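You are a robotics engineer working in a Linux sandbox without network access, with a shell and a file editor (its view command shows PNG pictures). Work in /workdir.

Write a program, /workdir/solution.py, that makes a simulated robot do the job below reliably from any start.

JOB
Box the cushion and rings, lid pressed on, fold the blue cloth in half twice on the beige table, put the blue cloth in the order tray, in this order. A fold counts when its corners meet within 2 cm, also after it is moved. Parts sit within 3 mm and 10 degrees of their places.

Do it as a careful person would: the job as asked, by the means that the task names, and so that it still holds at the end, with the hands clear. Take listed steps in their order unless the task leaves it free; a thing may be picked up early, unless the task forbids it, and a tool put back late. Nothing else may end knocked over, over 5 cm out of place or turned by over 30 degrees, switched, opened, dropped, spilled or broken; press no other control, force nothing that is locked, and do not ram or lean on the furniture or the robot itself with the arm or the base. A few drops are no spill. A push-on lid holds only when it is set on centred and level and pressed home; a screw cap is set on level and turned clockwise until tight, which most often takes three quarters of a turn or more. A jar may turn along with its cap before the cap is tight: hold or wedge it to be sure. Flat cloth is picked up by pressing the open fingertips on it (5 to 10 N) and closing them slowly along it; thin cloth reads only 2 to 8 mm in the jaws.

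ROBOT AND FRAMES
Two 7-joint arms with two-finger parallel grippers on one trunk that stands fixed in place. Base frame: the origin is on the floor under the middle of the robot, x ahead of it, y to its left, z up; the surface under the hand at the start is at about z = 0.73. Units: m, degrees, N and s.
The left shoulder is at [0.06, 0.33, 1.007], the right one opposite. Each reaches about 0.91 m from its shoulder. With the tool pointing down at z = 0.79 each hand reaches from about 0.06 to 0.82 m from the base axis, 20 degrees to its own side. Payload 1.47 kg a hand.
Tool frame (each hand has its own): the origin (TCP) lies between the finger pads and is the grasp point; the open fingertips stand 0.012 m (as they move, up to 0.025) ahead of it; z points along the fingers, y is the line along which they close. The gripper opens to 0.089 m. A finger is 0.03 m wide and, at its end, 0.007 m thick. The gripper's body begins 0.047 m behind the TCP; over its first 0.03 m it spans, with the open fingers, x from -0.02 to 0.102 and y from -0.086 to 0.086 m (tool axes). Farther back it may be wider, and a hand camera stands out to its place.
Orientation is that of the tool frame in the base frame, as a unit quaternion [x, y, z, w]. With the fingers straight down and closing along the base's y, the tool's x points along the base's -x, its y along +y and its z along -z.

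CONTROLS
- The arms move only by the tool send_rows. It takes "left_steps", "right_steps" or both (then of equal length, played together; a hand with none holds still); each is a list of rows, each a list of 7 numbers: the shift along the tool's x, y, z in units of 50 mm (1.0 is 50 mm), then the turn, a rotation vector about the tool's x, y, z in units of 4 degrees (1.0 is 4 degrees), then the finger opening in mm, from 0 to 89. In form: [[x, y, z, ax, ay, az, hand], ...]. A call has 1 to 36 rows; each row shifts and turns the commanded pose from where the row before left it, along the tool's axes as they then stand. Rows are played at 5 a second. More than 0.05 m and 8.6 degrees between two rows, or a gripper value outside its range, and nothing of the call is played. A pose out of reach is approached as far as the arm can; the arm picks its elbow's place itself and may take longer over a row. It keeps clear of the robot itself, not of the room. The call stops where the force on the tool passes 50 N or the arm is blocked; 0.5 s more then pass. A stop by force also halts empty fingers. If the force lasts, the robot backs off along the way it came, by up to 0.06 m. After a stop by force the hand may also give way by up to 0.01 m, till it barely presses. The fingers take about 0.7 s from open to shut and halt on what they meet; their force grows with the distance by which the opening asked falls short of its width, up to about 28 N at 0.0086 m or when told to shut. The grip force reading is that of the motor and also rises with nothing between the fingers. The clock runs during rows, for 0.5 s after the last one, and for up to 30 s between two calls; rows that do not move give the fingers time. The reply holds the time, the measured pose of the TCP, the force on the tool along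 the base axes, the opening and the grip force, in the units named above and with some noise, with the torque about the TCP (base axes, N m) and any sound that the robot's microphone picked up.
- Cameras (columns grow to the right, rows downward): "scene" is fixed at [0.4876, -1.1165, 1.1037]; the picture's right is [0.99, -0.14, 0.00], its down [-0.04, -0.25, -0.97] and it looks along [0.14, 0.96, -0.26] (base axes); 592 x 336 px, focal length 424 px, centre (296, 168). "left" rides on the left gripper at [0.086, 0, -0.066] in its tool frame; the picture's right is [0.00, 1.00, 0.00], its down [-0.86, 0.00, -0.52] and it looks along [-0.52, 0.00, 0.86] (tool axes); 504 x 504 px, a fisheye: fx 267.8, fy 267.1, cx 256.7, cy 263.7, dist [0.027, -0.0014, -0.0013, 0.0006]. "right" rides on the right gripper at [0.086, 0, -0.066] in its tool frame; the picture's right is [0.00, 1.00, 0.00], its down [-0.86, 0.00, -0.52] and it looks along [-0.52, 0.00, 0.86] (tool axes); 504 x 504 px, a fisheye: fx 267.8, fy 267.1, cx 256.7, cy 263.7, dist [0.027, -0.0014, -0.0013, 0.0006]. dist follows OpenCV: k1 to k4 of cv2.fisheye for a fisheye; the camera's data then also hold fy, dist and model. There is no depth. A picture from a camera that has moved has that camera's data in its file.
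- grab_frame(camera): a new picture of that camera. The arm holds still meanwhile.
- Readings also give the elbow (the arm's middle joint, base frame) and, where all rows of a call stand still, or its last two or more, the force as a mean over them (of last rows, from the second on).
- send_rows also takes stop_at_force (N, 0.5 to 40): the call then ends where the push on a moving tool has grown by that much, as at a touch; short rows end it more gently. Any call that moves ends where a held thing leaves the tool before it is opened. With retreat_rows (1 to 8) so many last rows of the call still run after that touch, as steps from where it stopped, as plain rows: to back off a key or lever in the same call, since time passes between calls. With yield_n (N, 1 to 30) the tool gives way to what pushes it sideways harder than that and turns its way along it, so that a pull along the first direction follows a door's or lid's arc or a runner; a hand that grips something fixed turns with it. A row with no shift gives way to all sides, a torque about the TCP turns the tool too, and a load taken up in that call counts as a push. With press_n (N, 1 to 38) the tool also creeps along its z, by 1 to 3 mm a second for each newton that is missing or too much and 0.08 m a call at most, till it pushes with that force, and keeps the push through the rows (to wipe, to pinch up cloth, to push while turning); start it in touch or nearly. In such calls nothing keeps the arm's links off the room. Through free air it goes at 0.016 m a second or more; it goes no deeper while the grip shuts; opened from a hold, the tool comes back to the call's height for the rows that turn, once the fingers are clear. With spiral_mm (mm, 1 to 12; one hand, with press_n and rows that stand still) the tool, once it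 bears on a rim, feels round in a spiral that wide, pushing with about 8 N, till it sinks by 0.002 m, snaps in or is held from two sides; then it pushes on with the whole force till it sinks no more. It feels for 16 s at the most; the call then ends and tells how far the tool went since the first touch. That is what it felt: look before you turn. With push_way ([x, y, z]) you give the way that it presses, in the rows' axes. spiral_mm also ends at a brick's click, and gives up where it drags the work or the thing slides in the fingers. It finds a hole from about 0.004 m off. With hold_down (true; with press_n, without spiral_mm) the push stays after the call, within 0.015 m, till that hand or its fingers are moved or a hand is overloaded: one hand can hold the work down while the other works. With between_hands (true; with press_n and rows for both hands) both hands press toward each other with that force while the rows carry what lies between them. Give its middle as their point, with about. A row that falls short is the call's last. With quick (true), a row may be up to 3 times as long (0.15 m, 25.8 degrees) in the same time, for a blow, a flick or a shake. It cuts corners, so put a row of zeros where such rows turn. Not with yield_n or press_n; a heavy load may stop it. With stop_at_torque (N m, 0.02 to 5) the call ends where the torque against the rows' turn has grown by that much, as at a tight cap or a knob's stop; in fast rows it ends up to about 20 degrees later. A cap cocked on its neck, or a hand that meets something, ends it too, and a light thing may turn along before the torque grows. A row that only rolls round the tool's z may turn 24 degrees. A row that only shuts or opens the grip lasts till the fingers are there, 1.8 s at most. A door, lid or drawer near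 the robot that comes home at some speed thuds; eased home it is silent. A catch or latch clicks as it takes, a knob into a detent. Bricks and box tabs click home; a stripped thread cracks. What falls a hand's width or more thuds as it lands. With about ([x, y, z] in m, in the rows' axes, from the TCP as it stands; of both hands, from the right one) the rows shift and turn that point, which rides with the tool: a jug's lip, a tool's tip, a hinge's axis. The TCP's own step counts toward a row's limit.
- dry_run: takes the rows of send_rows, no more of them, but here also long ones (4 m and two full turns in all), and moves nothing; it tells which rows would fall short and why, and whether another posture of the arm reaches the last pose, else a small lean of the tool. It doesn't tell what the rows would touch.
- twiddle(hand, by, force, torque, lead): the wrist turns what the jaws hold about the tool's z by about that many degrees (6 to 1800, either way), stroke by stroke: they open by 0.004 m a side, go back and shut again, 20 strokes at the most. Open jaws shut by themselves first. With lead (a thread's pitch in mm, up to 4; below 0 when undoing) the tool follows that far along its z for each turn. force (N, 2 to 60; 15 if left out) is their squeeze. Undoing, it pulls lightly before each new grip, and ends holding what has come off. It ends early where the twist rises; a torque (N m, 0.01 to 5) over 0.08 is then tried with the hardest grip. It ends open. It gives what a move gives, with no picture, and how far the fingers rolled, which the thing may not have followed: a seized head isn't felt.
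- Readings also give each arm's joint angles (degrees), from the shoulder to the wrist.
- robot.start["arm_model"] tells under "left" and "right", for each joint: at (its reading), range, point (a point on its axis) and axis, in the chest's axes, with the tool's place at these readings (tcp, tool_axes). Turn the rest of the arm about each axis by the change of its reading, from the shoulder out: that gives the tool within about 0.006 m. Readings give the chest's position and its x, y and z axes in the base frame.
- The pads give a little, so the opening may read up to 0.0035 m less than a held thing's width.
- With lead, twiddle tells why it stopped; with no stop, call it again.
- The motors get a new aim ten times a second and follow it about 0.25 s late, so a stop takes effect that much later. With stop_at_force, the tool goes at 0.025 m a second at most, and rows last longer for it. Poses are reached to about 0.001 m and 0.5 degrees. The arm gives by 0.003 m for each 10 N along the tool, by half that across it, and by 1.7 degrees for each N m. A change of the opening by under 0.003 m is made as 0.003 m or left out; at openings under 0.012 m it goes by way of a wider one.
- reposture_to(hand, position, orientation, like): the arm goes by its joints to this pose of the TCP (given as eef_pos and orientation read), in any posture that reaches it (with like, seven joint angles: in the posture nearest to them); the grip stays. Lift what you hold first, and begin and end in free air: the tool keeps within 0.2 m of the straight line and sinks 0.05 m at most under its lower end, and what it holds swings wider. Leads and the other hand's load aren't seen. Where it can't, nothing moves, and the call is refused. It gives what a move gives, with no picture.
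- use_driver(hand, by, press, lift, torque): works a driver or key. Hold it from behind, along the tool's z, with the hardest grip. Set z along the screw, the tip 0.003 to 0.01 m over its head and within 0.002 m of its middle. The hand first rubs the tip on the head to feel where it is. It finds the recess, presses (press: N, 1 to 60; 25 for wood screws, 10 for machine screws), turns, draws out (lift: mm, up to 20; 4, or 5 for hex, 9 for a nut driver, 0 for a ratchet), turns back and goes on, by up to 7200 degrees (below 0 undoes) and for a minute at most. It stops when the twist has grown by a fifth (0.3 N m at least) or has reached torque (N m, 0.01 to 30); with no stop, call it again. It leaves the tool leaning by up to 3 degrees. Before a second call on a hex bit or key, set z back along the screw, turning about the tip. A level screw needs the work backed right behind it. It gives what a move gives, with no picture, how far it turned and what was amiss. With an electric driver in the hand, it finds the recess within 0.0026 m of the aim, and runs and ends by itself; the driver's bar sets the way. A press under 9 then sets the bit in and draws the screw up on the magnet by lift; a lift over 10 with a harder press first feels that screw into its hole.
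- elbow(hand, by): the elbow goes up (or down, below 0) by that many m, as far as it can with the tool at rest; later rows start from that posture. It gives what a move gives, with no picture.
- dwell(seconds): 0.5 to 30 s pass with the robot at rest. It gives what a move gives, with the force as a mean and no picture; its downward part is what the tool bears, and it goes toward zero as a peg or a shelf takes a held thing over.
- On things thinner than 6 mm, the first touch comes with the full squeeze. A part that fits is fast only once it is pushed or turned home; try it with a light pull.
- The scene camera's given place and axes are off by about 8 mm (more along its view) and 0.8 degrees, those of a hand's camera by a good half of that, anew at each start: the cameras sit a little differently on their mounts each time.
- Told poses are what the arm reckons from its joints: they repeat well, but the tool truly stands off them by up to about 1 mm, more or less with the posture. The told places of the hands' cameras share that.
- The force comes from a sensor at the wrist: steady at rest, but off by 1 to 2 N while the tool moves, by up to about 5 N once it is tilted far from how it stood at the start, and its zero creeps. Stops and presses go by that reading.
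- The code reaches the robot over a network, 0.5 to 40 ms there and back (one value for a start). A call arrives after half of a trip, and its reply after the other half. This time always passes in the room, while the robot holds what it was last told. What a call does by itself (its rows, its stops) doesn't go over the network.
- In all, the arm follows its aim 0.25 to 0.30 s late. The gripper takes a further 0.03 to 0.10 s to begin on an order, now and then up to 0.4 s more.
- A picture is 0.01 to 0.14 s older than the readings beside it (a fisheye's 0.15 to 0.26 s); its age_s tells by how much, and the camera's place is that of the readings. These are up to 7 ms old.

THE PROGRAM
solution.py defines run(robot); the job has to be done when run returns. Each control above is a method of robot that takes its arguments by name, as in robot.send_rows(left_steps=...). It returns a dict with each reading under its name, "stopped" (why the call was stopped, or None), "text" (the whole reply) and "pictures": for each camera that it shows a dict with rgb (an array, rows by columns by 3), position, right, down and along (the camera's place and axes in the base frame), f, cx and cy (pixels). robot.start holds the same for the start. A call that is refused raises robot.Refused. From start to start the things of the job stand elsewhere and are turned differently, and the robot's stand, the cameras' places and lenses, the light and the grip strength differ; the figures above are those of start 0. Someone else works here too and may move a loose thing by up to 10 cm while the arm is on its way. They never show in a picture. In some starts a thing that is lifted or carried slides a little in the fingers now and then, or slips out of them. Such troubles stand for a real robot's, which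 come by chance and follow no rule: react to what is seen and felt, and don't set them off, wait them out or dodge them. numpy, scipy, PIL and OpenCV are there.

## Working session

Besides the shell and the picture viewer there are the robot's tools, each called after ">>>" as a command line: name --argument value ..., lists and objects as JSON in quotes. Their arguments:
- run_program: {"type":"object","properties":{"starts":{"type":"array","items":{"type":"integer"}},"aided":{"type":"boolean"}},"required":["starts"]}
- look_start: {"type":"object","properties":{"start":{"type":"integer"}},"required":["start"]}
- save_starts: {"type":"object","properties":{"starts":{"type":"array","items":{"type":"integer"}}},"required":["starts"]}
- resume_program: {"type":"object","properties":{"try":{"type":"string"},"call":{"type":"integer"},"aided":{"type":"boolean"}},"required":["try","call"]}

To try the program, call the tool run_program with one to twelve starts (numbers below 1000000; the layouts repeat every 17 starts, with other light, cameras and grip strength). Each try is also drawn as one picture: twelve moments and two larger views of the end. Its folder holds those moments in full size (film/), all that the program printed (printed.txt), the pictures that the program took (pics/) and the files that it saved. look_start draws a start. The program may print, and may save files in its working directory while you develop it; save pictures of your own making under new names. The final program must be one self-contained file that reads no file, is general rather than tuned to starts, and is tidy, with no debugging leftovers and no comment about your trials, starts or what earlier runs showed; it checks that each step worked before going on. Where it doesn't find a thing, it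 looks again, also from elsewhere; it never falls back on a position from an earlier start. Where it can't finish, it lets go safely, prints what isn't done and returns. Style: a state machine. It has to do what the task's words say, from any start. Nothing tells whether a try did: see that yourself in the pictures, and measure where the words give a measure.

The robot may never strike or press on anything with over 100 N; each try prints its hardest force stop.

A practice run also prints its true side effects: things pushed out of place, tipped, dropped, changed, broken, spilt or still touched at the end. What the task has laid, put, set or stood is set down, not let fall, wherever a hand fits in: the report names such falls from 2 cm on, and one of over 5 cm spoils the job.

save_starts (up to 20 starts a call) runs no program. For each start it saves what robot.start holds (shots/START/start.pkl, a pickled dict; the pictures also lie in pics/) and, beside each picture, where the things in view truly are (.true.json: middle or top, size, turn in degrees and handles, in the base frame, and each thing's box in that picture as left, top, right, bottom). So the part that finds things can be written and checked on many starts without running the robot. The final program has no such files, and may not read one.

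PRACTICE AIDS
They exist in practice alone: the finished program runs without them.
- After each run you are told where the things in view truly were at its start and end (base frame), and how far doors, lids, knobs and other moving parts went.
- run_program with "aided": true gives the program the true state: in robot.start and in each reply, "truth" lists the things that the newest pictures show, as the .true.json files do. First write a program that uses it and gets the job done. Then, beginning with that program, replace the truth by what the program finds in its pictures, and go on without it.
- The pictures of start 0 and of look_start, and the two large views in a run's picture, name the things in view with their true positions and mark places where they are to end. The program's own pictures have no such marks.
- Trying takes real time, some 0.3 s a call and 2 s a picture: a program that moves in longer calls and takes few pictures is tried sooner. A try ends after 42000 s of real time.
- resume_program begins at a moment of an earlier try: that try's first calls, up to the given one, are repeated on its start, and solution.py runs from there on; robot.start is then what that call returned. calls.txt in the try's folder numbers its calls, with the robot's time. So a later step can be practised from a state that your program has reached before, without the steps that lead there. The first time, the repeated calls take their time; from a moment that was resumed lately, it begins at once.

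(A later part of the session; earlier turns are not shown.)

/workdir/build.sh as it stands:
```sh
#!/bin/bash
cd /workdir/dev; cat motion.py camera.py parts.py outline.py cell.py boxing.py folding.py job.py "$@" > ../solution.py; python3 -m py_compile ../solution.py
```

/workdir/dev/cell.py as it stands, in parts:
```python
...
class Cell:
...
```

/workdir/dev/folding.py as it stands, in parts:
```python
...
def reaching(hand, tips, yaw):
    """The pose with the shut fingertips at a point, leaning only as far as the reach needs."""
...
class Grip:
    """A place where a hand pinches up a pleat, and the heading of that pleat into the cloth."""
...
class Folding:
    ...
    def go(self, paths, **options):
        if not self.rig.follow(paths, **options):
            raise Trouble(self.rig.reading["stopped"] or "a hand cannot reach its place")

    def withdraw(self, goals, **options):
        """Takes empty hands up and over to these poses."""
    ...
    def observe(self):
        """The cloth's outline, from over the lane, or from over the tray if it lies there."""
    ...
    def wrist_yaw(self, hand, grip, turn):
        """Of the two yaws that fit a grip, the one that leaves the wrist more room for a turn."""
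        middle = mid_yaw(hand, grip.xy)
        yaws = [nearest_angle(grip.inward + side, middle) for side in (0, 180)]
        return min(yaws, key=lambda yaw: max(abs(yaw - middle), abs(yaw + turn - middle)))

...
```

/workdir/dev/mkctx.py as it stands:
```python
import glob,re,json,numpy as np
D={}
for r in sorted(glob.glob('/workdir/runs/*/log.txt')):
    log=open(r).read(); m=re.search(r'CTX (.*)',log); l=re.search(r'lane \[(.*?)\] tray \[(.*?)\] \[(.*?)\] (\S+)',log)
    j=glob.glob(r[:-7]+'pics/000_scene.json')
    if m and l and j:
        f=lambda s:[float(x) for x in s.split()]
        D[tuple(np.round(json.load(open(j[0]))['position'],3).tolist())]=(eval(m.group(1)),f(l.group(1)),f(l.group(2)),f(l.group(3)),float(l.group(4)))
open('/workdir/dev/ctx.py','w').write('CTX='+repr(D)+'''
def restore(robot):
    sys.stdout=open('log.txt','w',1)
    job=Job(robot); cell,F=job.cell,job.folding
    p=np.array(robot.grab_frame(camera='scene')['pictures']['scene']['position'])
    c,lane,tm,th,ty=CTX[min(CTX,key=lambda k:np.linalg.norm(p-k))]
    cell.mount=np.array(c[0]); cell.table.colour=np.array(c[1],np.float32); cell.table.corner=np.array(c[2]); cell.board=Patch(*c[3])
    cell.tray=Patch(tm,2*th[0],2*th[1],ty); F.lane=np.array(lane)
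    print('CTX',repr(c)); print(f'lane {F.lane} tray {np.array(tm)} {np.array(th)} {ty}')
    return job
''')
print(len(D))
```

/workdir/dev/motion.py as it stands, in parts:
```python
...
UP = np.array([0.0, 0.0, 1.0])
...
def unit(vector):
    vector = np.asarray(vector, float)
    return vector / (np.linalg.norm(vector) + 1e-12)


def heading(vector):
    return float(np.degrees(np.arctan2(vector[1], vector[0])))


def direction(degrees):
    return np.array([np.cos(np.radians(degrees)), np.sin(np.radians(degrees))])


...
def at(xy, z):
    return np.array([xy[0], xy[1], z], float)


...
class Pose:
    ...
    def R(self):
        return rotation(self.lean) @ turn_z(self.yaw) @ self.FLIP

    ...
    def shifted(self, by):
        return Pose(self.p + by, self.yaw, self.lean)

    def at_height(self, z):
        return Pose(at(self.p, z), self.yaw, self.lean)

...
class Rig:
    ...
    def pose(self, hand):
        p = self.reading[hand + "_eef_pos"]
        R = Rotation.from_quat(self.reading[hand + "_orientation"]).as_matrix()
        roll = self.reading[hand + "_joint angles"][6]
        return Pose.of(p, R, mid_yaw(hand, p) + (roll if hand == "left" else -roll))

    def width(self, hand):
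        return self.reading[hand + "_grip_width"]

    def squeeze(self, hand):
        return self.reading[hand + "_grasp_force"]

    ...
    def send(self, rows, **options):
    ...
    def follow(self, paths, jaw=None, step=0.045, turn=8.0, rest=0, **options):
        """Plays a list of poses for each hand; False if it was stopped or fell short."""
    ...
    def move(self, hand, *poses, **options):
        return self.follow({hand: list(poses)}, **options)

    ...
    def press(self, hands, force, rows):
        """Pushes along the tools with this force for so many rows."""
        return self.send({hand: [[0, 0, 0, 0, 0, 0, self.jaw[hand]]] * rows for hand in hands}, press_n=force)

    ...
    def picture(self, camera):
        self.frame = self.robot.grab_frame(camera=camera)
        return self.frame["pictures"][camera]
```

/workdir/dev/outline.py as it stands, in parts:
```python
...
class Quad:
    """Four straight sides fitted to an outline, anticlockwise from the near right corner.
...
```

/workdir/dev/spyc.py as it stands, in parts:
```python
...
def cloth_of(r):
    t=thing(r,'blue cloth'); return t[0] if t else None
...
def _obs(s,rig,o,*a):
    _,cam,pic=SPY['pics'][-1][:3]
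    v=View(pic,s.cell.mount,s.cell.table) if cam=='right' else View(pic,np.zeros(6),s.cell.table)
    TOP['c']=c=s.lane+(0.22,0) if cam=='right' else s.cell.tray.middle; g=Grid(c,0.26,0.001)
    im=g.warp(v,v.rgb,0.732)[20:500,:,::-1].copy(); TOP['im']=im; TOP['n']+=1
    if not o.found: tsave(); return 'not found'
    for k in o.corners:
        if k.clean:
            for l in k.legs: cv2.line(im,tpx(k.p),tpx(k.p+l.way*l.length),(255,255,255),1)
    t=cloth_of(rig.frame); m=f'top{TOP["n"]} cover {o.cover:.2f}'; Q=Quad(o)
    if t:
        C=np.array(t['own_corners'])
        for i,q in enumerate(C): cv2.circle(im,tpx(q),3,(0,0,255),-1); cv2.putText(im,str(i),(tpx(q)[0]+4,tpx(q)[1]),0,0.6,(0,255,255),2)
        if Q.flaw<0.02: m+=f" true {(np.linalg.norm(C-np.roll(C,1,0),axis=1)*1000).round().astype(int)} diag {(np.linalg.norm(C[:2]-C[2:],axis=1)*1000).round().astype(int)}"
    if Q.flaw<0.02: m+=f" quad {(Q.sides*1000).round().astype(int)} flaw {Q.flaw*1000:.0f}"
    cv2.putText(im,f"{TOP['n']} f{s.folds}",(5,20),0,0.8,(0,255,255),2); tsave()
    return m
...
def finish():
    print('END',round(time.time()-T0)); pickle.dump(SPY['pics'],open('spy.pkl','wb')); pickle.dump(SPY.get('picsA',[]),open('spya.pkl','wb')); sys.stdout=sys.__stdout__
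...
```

```bash
cd /workdir
python3 dev/mkctx.py; grep -E " 314.3 | 359.5 " runs/029_start3/calls.txt; grep " 408.3 " runs/029_start6/calls.txt
cat > dev/p1.py <<'EOF'
def corners(F,cam='scene'):
    F.rig.picture(cam); t=cloth_of(F.rig.frame); return np.array(t['own_corners']) if t else np.zeros((4,3))
def mom(rig,h): return np.array(rig.reading[h+'_moment'])
SHOTS=[]
def shot(F,h,tag):
    im=F.rig.picture(h)['rgb'][170:400,130:380,::-1].copy(); cv2.putText(im,tag,(3,14),0,0.5,(0,255,255),1); SHOTS.append(im)
def state(F,h,f0,m0,tag):
    rig=F.rig; P=rig.pose(h); f=P.R.T@(rig.force(h)-f0); m=P.R.T@(mom(rig,h)-m0)
    print(f"   {tag} f {f.round(1)} m {m.round(3)} lean {np.degrees(P.R.T@P.lean).round(2)[:2]} z {P.p[2]:.4f} w {rig.width(h)*1000:.1f}")
def trial(F,h,xy,inward,opening,force,level=False,shots=False,stroke=5):
    rig=F.rig; yaw=F.wrist_yaw(h,Grip(xy,inward),0); C0=corners(F)
    print('TRIAL',h,np.round(xy,3),'yaw',round(yaw),'op',opening,'F',force,'level',level)
    F.go({h:[reaching(h,at(xy,z),yaw) for z in (0.84,0.755)]},jaw=opening,rest=3)
    f0,m0=rig.force(h),mom(rig,h); state(F,h,f0,m0,'free')
    rig.follow({h:[reaching(h,at(xy,0.728),yaw)]},step=0.012,stop_at_force=5)
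    rig.press([h],force,4); state(F,h,f0,m0,'press')
    if level:
        rig.send({h:[[0,0,0,0,0,0,opening]]*5},press_n=force,yield_n=1); state(F,h,f0,m0,'level')
    if shots: shot(F,h,f'{opening} {force}N')
    jaws=[*np.linspace(opening,13,round((opening-13)/4.5)+1)[1:],0,0]; k=len(jaws)//3
    for part in ((jaws[:k],jaws[k:-2],jaws[-2:]) if shots else (jaws,)):
        rig.send({h:[[0,0,0,0,0,0,j] for j in part]},press_n=force); state(F,h,f0,m0,'close')
        if shots: shot(F,h,f'{part[-1]:.0f}')
    C1=corners(F); d=direction(inward+90); side=np.sign((C0[:,:2]-xy)@d); near=np.argsort(np.abs((C0[:,:2]-xy)@direction(inward)))
    print('   moved toward the pinch',[(int(i),int(side[i]),int(round(-1000*side[i]*(C1-C0)[i,:2]@d))) for i in near],'tool y along',round(heading(rig.pose(h).R[:,1])),'d',round(inward+90))
    rig.move(h,rig.pose(h).shifted(0.015*UP),step=0.008,rest=1); print('   w',rig.width(h),rig.squeeze(h))
    if shots: shot(F,h,'lift')
    rig.move(h,rig.pose(h).shifted(-0.02*UP),step=0.005,stop_at_force=2.5)
    rig.send({h:[[0,0,0,0,0,0,j] for j in np.linspace(14,opening+6,5)]},press_n=stroke)
    rig.move(h,rig.pose(h).at_height(0.84),step=0.025); C2=corners(F)
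    print('   after release',[(int(i),int(round(-1000*side[i]*(C2-C0)[i,:2]@d))) for i in near])
def sheet(cols=5):
    while len(SHOTS)%cols: SHOTS.append(SHOTS[0]*0)
    if SHOTS: cv2.imwrite('sheet.png',np.vstack([np.hstack(SHOTS[i:i+cols]) for i in range(0,len(SHOTS),cols)]))
EOF
cat > dev/p2.py <<'EOF'
def run(robot):
    job=restore(robot); F=job.folding
    try:
        for n,(h,op,force,level) in enumerate((('right',40,7,False),('left',40,7,False),('right',40,12,False),('left',40,7,True),('right',50,10,True),('left',50,12,False))):
            right,_,left,_=Quad(F.observe()).middles; a=unit(left-right)
            if h=='left': F.withdraw({'right':Cell.PARK['right']})
            trial(F,h,right+0.022*a if h=='right' else left-0.022*a,heading(a if h=='right' else -a),op,force,level,n in (0,1,4))
    finally: sheet(); finish()
EOF
./build.sh spy.py spyc.py ctx.py p1.py p2.py
```

```text
13
189 314.3 s send_rows
190 314.3 s grab_frame
211 359.5 s send_rows
212 359.5 s grab_frame
230 408.3 s send_rows
231 408.3 s grab_frame
```

```bash
cd /workdir && ls && cat build.sh && wc -l dev/*.py && cat dev/p1.py dev/p2.py 2>/dev/null || (cat p1.py p2.py)
```

```text
__pycache__
build.sh
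dev
mont.py
pics
runs
shots
solution.py
start0
sumlog.sh
tops.py
v
var.sh
#!/bin/bash
cd /workdir/dev; cat motion.py camera.py parts.py outline.py cell.py boxing.py folding.py job.py "$@" > ../solution.py; python3 -m py_compile ../solution.py
    65 dev/a1.py
    18 dev/a2.py
    14 dev/a3.py
    16 dev/a4.py
    15 dev/a5.py
    15 dev/a6.py
   114 dev/base0.py
   439 dev/boxing.py
    21 dev/c1.py
     4 dev/c2.py
    29 dev/c3.py
   146 dev/camera.py
    41 dev/cell.py
   101 dev/clothvis.py
    10 dev/ctx.py
    37 dev/dbg.py
    24 dev/e1.py
    20 dev/e2.py
    30 dev/e3.py
    23 dev/e4.py
    21 dev/e5.py
    43 dev/e6.py
   106 dev/e7.py
   100 dev/e7lib.py
    16 dev/e8.py
   321 dev/folding.py
     6 dev/full.py
    60 dev/job.py
    20 dev/mkctx.py
   227 dev/motion.py
   112 dev/outline.py
    34 dev/p1.py
     8 dev/p2.py
   290 dev/parts.py
    38 dev/spy.py
    53 dev/spyc.py
    15 dev/t_all.py
    10 dev/t_board.py
     7 dev/t_c13.py
    12 dev/t_c2.py
    23 dev/t_col.py
    41 dev/t_fit.py
    13 dev/t_hull.py
     8 dev/t_j.py
    24 dev/t_lay.py
    20 dev/t_out.py
    10 dev/t_quad.py
    11 dev/t_r13.py
    13 dev/t_spot.py
     7 dev/t_tray.py
     1 dev/var.py
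  2852 total
def corners(F,cam='scene'):
    F.rig.picture(cam); t=cloth_of(F.rig.frame); return np.array(t['own_corners']) if t else np.zeros((4,3))
def mom(rig,h): return np.array(rig.reading[h+'_moment'])
SHOTS=[]
def shot(F,h,tag):
    im=F.rig.picture(h)['rgb'][170:400,130:380,::-1].copy(); cv2.putText(im,tag,(3,14),0,0.5,(0,255,255),1); SHOTS.append(im)
def state(F,h,f0,m0,tag):
    rig=F.rig; P=rig.pose(h); f=P.R.T@(rig.force(h)-f0); m=P.R.T@(mom(rig,h)-m0)
    print(f"   {tag} f {f.round(1)} m {m.round(3)} lean {np.degrees(P.R.T@P.lean).round(2)[:2]} z {P.p[2]:.4f} w {rig.width(h)*1000:.1f}")
def trial(F,h,xy,inward,opening,force,level=False,shots=False,stroke=5):
    rig=F.rig; yaw=F.wrist_yaw(h,Grip(xy,inward),0); C0=corners(F)
    print('TRIAL',h,np.round(xy,3),'yaw',round(yaw),'op',opening,'F',force,'level',level)
    F.go({h:[reaching(h,at(xy,z),yaw) for z in (0.84,0.755)]},jaw=opening,rest=3)
    f0,m0=rig.force(h),mom(rig,h); state(F,h,f0,m0,'free')
    rig.follow({h:[reaching(h,at(xy,0.728),yaw)]},step=0.012,stop_at_force=5)
    rig.press([h],force,4); state(F,h,f0,m0,'press')
    if level:
        rig.send({h:[[0,0,0,0,0,0,opening]]*5},press_n=force,yield_n=1); state(F,h,f0,m0,'level')
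    if shots: shot(F,h,f'{opening} {force}N')
    jaws=[*np.linspace(opening,13,round((opening-13)/4.5)+1)[1:],0,0]; k=len(jaws)//3
    for part in ((jaws[:k],jaws[k:-2],jaws[-2:]) if shots else (jaws,)):
        rig.send({h:[[0,0,0,0,0,0,j] for j in part]},press_n=force); state(F,h,f0,m0,'close')
        if shots: shot(F,h,f'{part[-1]:.0f}')
    C1=corners(F); d=direction(inward+90); side=np.sign((C0[:,:2]-xy)@d); near=np.argsort(np.abs((C0[:,:2]-xy)@direction(inward)))
    print('   moved toward the pinch',[(int(i),int(side[i]),int(round(-1000*side[i]*(C1-C0)[i,:2]@d))) for i in near],'tool y along',round(heading(rig.pose(h).R[:,1])),'d',round(inward+90))
    rig.move(h,rig.pose(h).shifted(0.015*UP),step=0.008,rest=1); print('   w',rig.width(h),rig.squeeze(h))
    if shots: shot(F,h,'lift')
    rig.move(h,rig.pose(h).shifted(-0.02*UP),step=0.005,stop_at_force=2.5)
    rig.send({h:[[0,0,0,0,0,0,j] for j in np.linspace(14,opening+6,5)]},press_n=stroke)
    rig.move(h,rig.pose(h).at_height(0.84),step=0.025); C2=corners(F)
    print('   after release',[(int(i),int(round(-1000*side[i]*(C2-C0)[i,:2]@d))) for i in near])
def sheet(cols=5):
    while len(SHOTS)%cols: SHOTS.append(SHOTS[0]*0)
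    if SHOTS: cv2.imwrite('sheet.png',np.vstack([np.hstack(SHOTS[i:i+cols]) for i in range(0,len(SHOTS),cols)]))
def run(robot):
    job=restore(robot); F=job.folding
    try:
        for n,(h,op,force,level) in enumerate((('right',40,7,False),('left',40,7,False),('right',40,12,False),('left',40,7,True),('right',50,10,True),('left',50,12,False))):
            right,_,left,_=Quad(F.observe()).middles; a=unit(left-right)
            if h=='left': F.withdraw({'right':Cell.PARK['right']})
            trial(F,h,right+0.022*a if h=='right' else left-0.022*a,heading(a if h=='right' else -a),op,force,level,n in (0,1,4))
    finally: sheet(); finish()
```

```bash
cd /workdir && cat dev/motion.py dev/folding.py
```

```text
import cv2
import numpy as np
from scipy import ndimage
from scipy.optimize import least_squares
from scipy.spatial.transform import Rotation

# --------------------------------------------------------------------------
# Geometry
# --------------------------------------------------------------------------

UP = np.array([0.0, 0.0, 1.0])
TABLE_Z = 0.73
SHOULDER_Z = 1.007
SHOULDER = {"left": np.array([0.06, 0.33]), "right": np.array([0.06, -0.33])}


def rotation(vector):
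    return Rotation.from_rotvec(vector).as_matrix()


def rotvec(matrix):
    return Rotation.from_matrix(matrix).as_rotvec()


def turn_z(degrees):
    return rotation(np.radians(degrees) * UP)


def unit(vector):
    vector = np.asarray(vector, float)
    return vector / (np.linalg.norm(vector) + 1e-12)


def heading(vector):
    return float(np.degrees(np.arctan2(vector[1], vector[0])))


def direction(degrees):
    return np.array([np.cos(np.radians(degrees)), np.sin(np.radians(degrees))])


def nearest_angle(angle, to, period=360.0):
    return angle + period * np.round((to - angle) / period)


def at(xy, z):
    return np.array([xy[0], xy[1], z], float)


def tip_reach(opening):
    """How far the fingertips stand ahead of the TCP at this opening (m)."""
    return float(np.interp(opening, [0.0, 0.02, 0.04, 0.055, 0.07, 0.089],
                           [0.0250, 0.0250, 0.0238, 0.0217, 0.0184, 0.012]))


class Pose:
    """A tool pose: the TCP, the wrist's unwrapped yaw and a lean off the vertical.

    At yaw 180 the camera is on the side away from the robot and the wrist is
    in the middle of its range. The lean is a rotation vector in the base frame.
    """

    FLIP = np.diag([-1.0, 1.0, -1.0])

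    def __init__(self, p, yaw, lean=(0.0, 0.0, 0.0)):
        self.p = np.array(p, float)
        self.yaw = float(yaw)
        self.lean = np.array(lean, float)

    @property
    def R(self):
        return rotation(self.lean) @ turn_z(self.yaw) @ self.FLIP

    @classmethod
    def of(cls, p, R, yaw_near):
        axis = np.cross(-UP, R[:, 2])
        lean = unit(axis) * np.arctan2(np.linalg.norm(axis), -R[2, 2])
        level = rotation(-lean) @ R @ cls.FLIP
        return cls(p, nearest_angle(heading(level[:, 0]), yaw_near), lean)

    def shifted(self, by):
        return Pose(self.p + by, self.yaw, self.lean)

    def at_height(self, z):
        return Pose(at(self.p, z), self.yaw, self.lean)

    def toward(self, other, share):
        return Pose(self.p + share * (other.p - self.p),
                    self.yaw + share * (other.yaw - self.yaw),
                    self.lean + share * (other.lean - self.lean))


def mid_yaw(hand, xy):
    """The yaw at which this hand's wrist is in the middle of its range."""
    return 180.0 + heading(np.asarray(xy)[:2] - SHOULDER[hand])


def in_reach(hand, pose, farthest=0.635):
    """Whether the wrist would be neither too near the shoulder nor too far from it."""
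    along = pose.R[:, 2]
    wrist = pose.p - 0.247 * along - at(SHOULDER[hand], SHOULDER_Z)
    wrist -= 0.076 * unit(wrist - (wrist @ along) * along)
    return 0.108 < np.linalg.norm(wrist) < farthest


# --------------------------------------------------------------------------
# Motion
# --------------------------------------------------------------------------

class Trouble(Exception):
    """A step did not work; the state machine decides what comes next."""


class Rig:
    """The two arms, driven by poses in the base frame."""

    def __init__(self, robot):
        self.robot = robot
        self.reading = robot.start
        self.short = False
        self.sounds = ""
        self.jaw = {hand: 0.0 if self.squeeze(hand) > 3 else min(89.0, 1000 * self.width(hand)) for hand in SHOULDER}

    def pose(self, hand):
        p = self.reading[hand + "_eef_pos"]
        R = Rotation.from_quat(self.reading[hand + "_orientation"]).as_matrix()
        roll = self.reading[hand + "_joint angles"][6]
        return Pose.of(p, R, mid_yaw(hand, p) + (roll if hand == "left" else -roll))

    def width(self, hand):
        return self.reading[hand + "_grip_width"]

    def squeeze(self, hand):
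        return self.reading[hand + "_grasp_force"]

    def force(self, hand):
        return np.array(self.reading.get(hand + "_mean force", self.reading[hand + "_contact_force"]))

    @property
    def stopped(self):
        return bool(self.reading["stopped"])

    def send(self, rows, **options):
        steps = {hand + "_steps": [[float(v) for v in row] for row in rows[hand]] for hand in rows}
        self.reading = self.robot.send_rows(**steps, **options)
        self.short = any("out of reach" in key for key in self.reading)
        self.sounds += str(self.reading.get("heard", ""))
        for hand in rows:
            self.jaw[hand] = rows[hand][-1][6]
        return not (self.stopped or self.short)

    def sample(self, paths, step, turn):
        """Cuts the hands' paths into poses that lie a row apart."""
        now = {hand: self.pose(hand) for hand in paths}
        poses = {hand: [] for hand in paths}
        for goals in zip(*paths.values()):
            goals = dict(zip(paths, goals))
            count = 1
            for hand, goal in goals.items():
                angle = np.hypot(goal.yaw - now[hand].yaw,
                                 np.degrees(np.linalg.norm(goal.lean - now[hand].lean)))
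                count = max(count, np.linalg.norm(goal.p - now[hand].p) / step, angle / turn)
            count = int(np.ceil(count))
            for hand, goal in goals.items():
                poses[hand] += [now[hand].toward(goal, (i + 1) / count) for i in range(count)]
            now = goals
        return poses

    def rows(self, hand, poses, jaw=None):
        jaw = self.jaw[hand] if jaw is None else jaw
        rows, last = [], self.pose(hand)
        for pose in poses:
            R = last.R
            rows.append([*(R.T @ (pose.p - last.p) / 0.05),
                         *(np.degrees(rotvec(R.T @ pose.R)) / 4), jaw])
            last = pose
        return rows

    def follow(self, paths, jaw=None, step=0.045, turn=8.0, rest=0, **options):
        """Plays a list of poses for each hand; False if it was stopped or fell short."""
        poses = self.sample(paths, step, turn)
        for hand in poses:
            poses[hand] += poses[hand][-1:] * rest
        for first in range(0, len(next(iter(poses.values()))), 36):
            rows = {hand: self.rows(hand, poses[hand][first:first + 36], jaw) for hand in poses}
            if not self.send(rows, **options):
                return False
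        return True

    def move(self, hand, *poses, **options):
        return self.follow({hand: list(poses)}, **options)

    def unwind(self, hand):
        """Brings an arm whose elbow has swung aside back upright; the hand has to be high up."""
        joints, now = self.reading[hand + "_joint angles"], self.pose(hand)
        if abs(joints[2]) < 50:
            return
        aim = heading(now.p[:2] - SHOULDER[hand]) * (1 if hand == "right" else -1)
        roll = (now.yaw - mid_yaw(hand, now.p)) * (1 if hand == "left" else -1)
        try:
            self.reading = self.robot.reposture_to(
                hand=hand, position=now.p.tolist(), orientation=Rotation.from_matrix(now.R).as_quat().tolist(),
                like=[aim, 0.0, 0.0, joints[3], 0.0, joints[5], float(np.clip(roll, -170, 170))])
        except self.robot.Refused:
            pass

    def set_jaws(self, hands, opening, rows=1, **options):
        """Takes the jaws of these hands to an opening (mm) in so many rows."""
        return self.send({hand: [[0, 0, 0, 0, 0, 0, value] for value in
                                 np.linspace(self.jaw[hand], opening, rows + 1)[1:]]
                          for hand in hands}, **options)

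    def press(self, hands, force, rows):
        """Pushes along the tools with this force for so many rows."""
        return self.send({hand: [[0, 0, 0, 0, 0, 0, self.jaw[hand]]] * rows for hand in hands}, press_n=force)

    def shut(self, hand, opening=0.0):
        """Shuts the jaws towards an opening (mm), again if they stall with a weak grip."""
        for _ in range(3):
            self.set_jaws([hand], opening)
            if self.squeeze(hand) > 14 or 1000 * self.width(hand) < opening + 1:
                return
            self.set_jaws([hand], min(89.0, 1000 * self.width(hand) + 4))

    def picture(self, camera):
        self.frame = self.robot.grab_frame(camera=camera)
        return self.frame["pictures"][camera]


# --------------------------------------------------------------------------
# Spreading, folding and delivering the cloth
# --------------------------------------------------------------------------

def reaching(hand, tips, yaw):
    """The pose with the shut fingertips at a point, leaning only as far as the reach needs."""
    outward = np.cross(-UP, at(unit(np.asarray(tips)[:2] - SHOULDER[hand]), 0))
    for angle in np.radians(np.arange(0, 62, 2.0)):
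        pose = Pose(tips, yaw, angle * outward)
        pose = pose.shifted(-tip_reach(0) * pose.R[:, 2])
        if in_reach(hand, pose, 0.615):
            break
    return pose


class Grip:
    """A place where a hand pinches up a pleat, and the heading of that pleat into the cloth."""

    def __init__(self, xy, inward):
        self.xy, self.inward = np.asarray(xy, float), float(inward)

    @classmethod
    def near(cls, point, inward, inset):
        return cls(point + inset * inward, heading(inward))


class Folding:
    """Both hands' work on the cloth."""

    CLEAR_Z = TABLE_Z + 0.11
    ASIDE = Pose((0.28, 0.40, 1.0), 180)
    FOLD_OPENING = 40

    def __init__(self, cell):
        self.cell, self.rig = cell, cell.rig
        self.held = {}
        self.opening = 40
        self.lane = None
        self.outline = None
        self.avoid = None
        self.openings = 0
        self.folds = 0

    # ---- looking ----

    def tips(self, hand):
        pose = self.rig.pose(hand)
        return pose.p + tip_reach(0) * pose.R[:, 2]

    def go(self, paths, **options):
        if not self.rig.follow(paths, **options):
            raise Trouble(self.rig.reading["stopped"] or "a hand cannot reach its place")

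    def withdraw(self, goals, **options):
        """Takes empty hands up and over to these poses."""
        for hand in goals:
            self.cell.rise(hand)
        for _ in range(2):
            arrived = self.rig.follow({hand: [goal] for hand, goal in goals.items()}, **options)
            for hand in goals:
                if self.rig.pose(hand).p[2] > 0.95:
                    self.rig.unwind(hand)
            if arrived:
                return
        raise Trouble("a hand cannot reach its place")

    def find_tray(self):
        """Finds the tray with the left hand's camera; gives the view that shows it."""
        places = [self.cell.tray.middle] if self.cell.tray else []
        for x, y in places + [(0.45, 0.36), (0.53, 0.40), (0.38, 0.28), (0.55, 0.22)]:
            self.withdraw({"left": reaching("left", (x - 0.02, y - 0.02, 1.01), 180), "right": Cell.PARK["right"]},
                          jaw=60, rest=2)
            view = self.cell.look("left")
            tray = spot_tray(view, Grid(view.p, 0.36, 0.0015))
            if tray:
                self.cell.tray = tray
                return view
        raise Trouble("the tray was not found")

    def observe(self):
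        """The cloth's outline, from over the lane, or from over the tray if it lies there."""
        over = self.lane + (0.20, 0)
        for shift in ((0, 0), (0.12, 0), (0, -0.18), (-0.05, 0.1)):
            goals = {"right": reaching("right", at(over + (-0.02, -0.08) + shift, 1.0), 180)}
            self.withdraw(goals if self.held else {**goals, "left": self.ASIDE}, rest=2)
            outline = Outline(self.cell.look(), over)
            if not self.held and (not outline.found or self.cell.tray.distance(outline.centre) < 0):
                outline = Outline(self.find_tray(), self.cell.tray.middle)
            if outline.found:
                return outline
        raise Trouble("the cloth was not found")

    # ---- handling ----

    def wrist_yaw(self, hand, grip, turn):
        """Of the two yaws that fit a grip, the one that leaves the wrist more room for a turn."""
        middle = mid_yaw(hand, grip.xy)
        yaws = [nearest_angle(grip.inward + side, middle) for side in (0, 180)]
        return min(yaws, key=lambda yaw: max(abs(yaw - middle), abs(yaw + turn - middle)))

    def pinch(self, grips, turns, opening=40):
        """Presses the open fingertips on the cloth and draws them together."""
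        rig, self.opening = self.rig, opening
        yaws = {hand: self.wrist_yaw(hand, grip, turns[hand]) for hand, grip in grips.items()}

        def poses(*heights):
            return {hand: [reaching(hand, at(grips[hand].xy, z), yaws[hand]) for z in heights] for hand in grips}

        self.go(poses(self.CLEAR_Z, TABLE_Z + 0.05), jaw=opening)
        rig.follow(poses(TABLE_Z + 0.002), step=0.012, stop_at_force=6)
        rig.press(grips, 7, 3)
        jaws = [*np.linspace(opening, 13, round((opening - 13) / 4.5) + 1)[1:], 0, 0]
        rig.send({hand: [[0, 0, 0, 0, 0, 0, jaw] for jaw in jaws] for hand in grips}, press_n=7)
        for hand in grips:
            self.held[hand] = yaws[hand] - grips[hand].inward
            if rig.squeeze(hand) < 14:
                rig.shut(hand)
        self.go({hand: [rig.pose(hand).shifted(0.025 * UP)] for hand in grips}, step=0.012, rest=1)
        self.check_holds()

    def check_holds(self):
        if not all(self.rig.width(hand) > 0.0015 for hand in self.held):
            raise Trouble("the cloth is not between the fingers")

    def let_go(self, hands):
        """Lowers the pleats to the table and strokes them open."""
        rig = self.rig
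        for hand in hands:
            rig.move(hand, rig.pose(hand).shifted((TABLE_Z - 0.004 - self.tips(hand)[2]) * UP),
                     step=0.005, stop_at_force=2.5)
            rig.move(hand, rig.pose(hand).shifted(0.002 * UP))
        rig.set_jaws(hands, self.opening, 2)
        for hand in hands:
            del self.held[hand]
        rig.follow({hand: [rig.pose(hand).at_height(Cell.TRAVEL_Z)] for hand in hands}, step=0.025)

    def yaws_for(self, inwards):
        """The yaws at which the held pleats point these ways, as far as the wrists turn."""
        yaws = {}
        for hand, inward in inwards.items():
            now, middle = self.rig.pose(hand).yaw, mid_yaw(hand, self.lane + (0.2, 0))
            yaws[hand] = np.clip(nearest_angle(inward + self.held[hand], now), middle - 150, middle + 150)
        return yaws

    def stance(self, middle, z, span, across, yaws):
        """Both hands' poses at the ends of a level line, or the one hand's at its middle."""
        side = {"left": 0.5, "right": -0.5}
        return {hand: reaching(hand, at(middle + side[hand] * span * direction(across), z), yaw)
                for hand, yaw in yaws.items()}

    def play(self, stances, **options):
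        self.go({hand: [stance[hand] for stance in stances] for hand in stances[0]}, **options)

    def hang(self, middle, length, yaws):
        """Lifts the cloth clear of the table and takes it to a place; gives the hands' span."""
        tips = [self.tips(hand)[:2] for hand in yaws]
        start, line = np.mean(tips, axis=0), tips[0] - tips[-1]
        span, across = np.linalg.norm(line), nearest_angle(heading(line), 90)
        now = {hand: self.rig.pose(hand).yaw for hand in yaws}
        self.play([self.stance(start + share * (middle - start),
                               TABLE_Z + np.interp(share, [0, 0.5], [0.4 * length, length + 0.045]),
                               span, across + share * (90 - across),
                               {hand: now[hand] + share * (yaws[hand] - now[hand]) for hand in yaws})
                   for share in np.linspace(0, 1, 7)], step=0.035, rest=3)
        self.check_holds()
        return span

    def stretch(self, middle, span, yaws):
        """Draws the hands apart till the cloth between them is taut; gives their span."""
        z = self.tips("left")[2]

        def tension():
            return (self.rig.force("right") - self.rig.force("left"))[1] / 2

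        for _ in range(12):
            before, span = tension(), span + 0.01
            self.play([self.stance(middle, z, span, 90, yaws)], rest=3)
            if tension() > before + 0.4:
                break
        return span - 0.005

    def lay(self, end, way, length, inwards, rim=0.0):
        """Hangs the cloth up and trails it down, over a rim if need be, the hands moving one way to an end."""
        yaws, way, run = self.yaws_for(inwards), direction(way), length + 0.09
        span = self.hang(end - run * way, length + rim, yaws)
        if len(yaws) == 2:
            span = self.stretch(end - run * way, span, yaws)
        track = ((run, length + 0.015 + rim), (run - 0.07, length - 0.025 + rim / 2),
                 (0.025, 0.018 + rim / 4), (0, 0.014 + rim / 4))
        self.play([self.stance(end - to_go * way, TABLE_Z + height, span, 90, yaws) for to_go, height in track],
                  step=0.028)
        self.check_holds()

    def spread(self, grips):
        """Hangs the cloth by two neighbouring corners and trails it out flat."""
        left = grips["left"].xy if "left" in grips else self.tips("left")[:2]
        outward = direction(grips["right"].inward - 90) @ (left - grips["right"].xy) > 0
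        inwards = {"left": -135, "right": 135} if outward else {"left": -45, "right": 45}
        self.pinch(grips, {hand: nearest_angle(inwards[hand] - grip.inward, 0) for hand, grip in grips.items()})
        self.lay(self.lane + (0.36 if outward else 0.07, 0), 0 if outward else 180, 0.275, inwards)
        self.let_go(["left", "right"])

    def free_hands(self):
        """Lays down whatever the hands still hold."""
        if self.held:
            self.let_go(list(self.held))

    # ---- states ----

    def find_lane(self):
        """Finds the near end of the free lane between the tray and the board."""
        cell = self.cell
        self.find_tray()
        left, right = cell.tray.corners[:, 1].min(), cell.board.corners[:, 1].max()
        self.lane = np.array([cell.table.corner[0], min((left + right) / 2, left - 0.18)])
        return "size up"

    def size_up(self):
        """Checks what the last step made of the cloth, and chooses the next."""
        self.outline = self.observe()
        quad = Quad(self.outline)
        if self.folds == 2 and quad.measures(0.157, 0.157, 0.02):
            return "deliver"
        if self.folds == 1 and quad.measures(0.155, 0.31, 0.025):
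            return "second fold"
        if self.folds:
            self.folds, self.avoid = 0, quad.corners[3]
        if quad.measures(0.305, 0.305, 0.025):
            return "first fold"
        return "turn out" if self.outline.cover > 0.62 and self.outline.hems() else "draw out"

    def draw_out(self):
        """Hangs the cloth by a corner and trails it out along its diagonal."""
        outline, tips = self.outline, self.outline.rim[::3]
        if self.avoid is None:
            order = np.argsort(np.linalg.norm(tips - SHOULDER["left"], axis=1))
        else:
            order = np.argsort(-np.linalg.norm(tips - self.avoid, axis=1))
        grips = (Grip.near(tip, outline.inward(tip), 0.027) for tip in tips[order])
        grip = next((grip for grip in grips if abs(self.cell.tray.distance(grip.xy)) > 0.035), None)
        if grip is None:
            raise Trouble("the tray's rim is in the fingers' way")
        self.avoid, self.openings = None, 0
        self.withdraw({"right": Cell.PARK["right"]})
        self.pinch({"left": grip}, {"left": nearest_angle(-32, grip.inward) - grip.inward})
        self.lay(self.lane + (0.07, 0.12), 148, 0.385, {"left": -32})
        return "open"

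    def open_out(self):
        """With one corner in the left hand, takes a neighbouring corner, or brings one to light."""
        outline, held = self.observe(), self.tips("left")[:2]
        self.check_holds()
        neighbours = [corner for corner in outline.corners
                      if corner.clean and 0.245 < np.linalg.norm(corner.p - held) < 0.31
                      and max(leg.way @ unit(held - corner.p) for leg in corner.legs) > 0.95]
        if neighbours:
            corner = max(neighbours, key=lambda corner: min(leg.length for leg in corner.legs))
            self.spread({"right": Grip.near(corner.p, corner.inward, 0.028)})
            return "size up"
        self.openings += 1
        if self.openings > 2:
            self.avoid = held
            self.let_go(["left"])
            return "size up"
        tail = outline.farthest(held)
        ring = outline.rim[np.abs(np.linalg.norm(outline.rim - tail, axis=1) - 0.095) < 0.002]
        point = ring[np.argmax(np.linalg.norm(ring - held, axis=1))]
        grip = Grip.near(point, outline.inward(point, 0.03), 0.02)
        turn = nearest_angle(90 - heading(held - grip.xy), 0)
        self.pinch({"right": grip}, {"right": turn})
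        self.lay(self.lane + (0.07, -0.03), 180, 0.24, {"left": -75, "right": grip.inward + turn})
        self.let_go(["right"])
        return "open"

    def turn_out(self):
        """Spreads the cloth anew by the two corners of a side that lies straight."""
        ends = max(self.outline.hems(), key=lambda hem: abs(hem[0].p[1] - hem[1].p[1]))
        self.spread({hand: Grip.near(corner.p, corner.inward, 0.028)
                     for hand, corner in zip(("right", "left"), sorted(ends, key=lambda end: end.p[1]))})
        return "size up"

    def first_fold(self):
        """Lifts the cloth by the line between the middles of its sides, and trails it out doubled."""
        right, _, left, _ = Quad(self.outline).middles
        across = unit(left - right)
        self.pinch({"right": Grip.near(right, across, 0.022), "left": Grip.near(left, -across, 0.022)},
                   {"right": 0, "left": 0}, self.FOLD_OPENING)
        self.lay(self.lane + (0.14, 0), 180, 0.14, {"left": -90, "right": 90})
        self.let_go(["left", "right"])
        self.folds = 1
        return "size up"

    def second_fold(self):
        """Lifts the strip by the line midway between its ends, and trails it out doubled."""
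        _, far, _, near = Quad(self.outline).middles
        self.withdraw({"right": Cell.PARK["right"]})
        self.pinch({"left": Grip((near + far) / 2, heading(far - near))}, {"left": 0}, self.FOLD_OPENING)
        self.lay(self.lane + (0.21, 0.07), 90, 0.14, {"left": 0})
        self.let_go(["left"])
        self.folds = 2
        return "size up"

    def deliver(self):
        """Lifts the folded cloth by the very edge of its last crease, and trails it into the tray."""
        quad = Quad(self.outline)
        along = heading(quad.corners[2] - quad.corners[3])
        self.find_tray()
        self.pinch({"left": Grip(quad.middles[2] + 0.008 * direction(along - 90), along)}, {"left": 0}, 24)
        way = nearest_angle(self.cell.tray.yaw, 90, 90)
        self.lay(self.cell.tray.middle + 0.07 * direction(way), way, 0.145, {"left": way - 90}, rim=0.028)
        self.let_go(["left"])
        return "inspect"

    def inspect(self):
        self.outline = Outline(self.find_tray(), self.cell.tray.middle)
        if not self.outline.found or self.cell.tray.distance(self.outline.rim).max() > -0.002 \
                or not Quad(self.outline).measures(0.157, 0.157, 0.02):
            raise Trouble("the cloth does not lie folded in the tray")
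        return "done"
```

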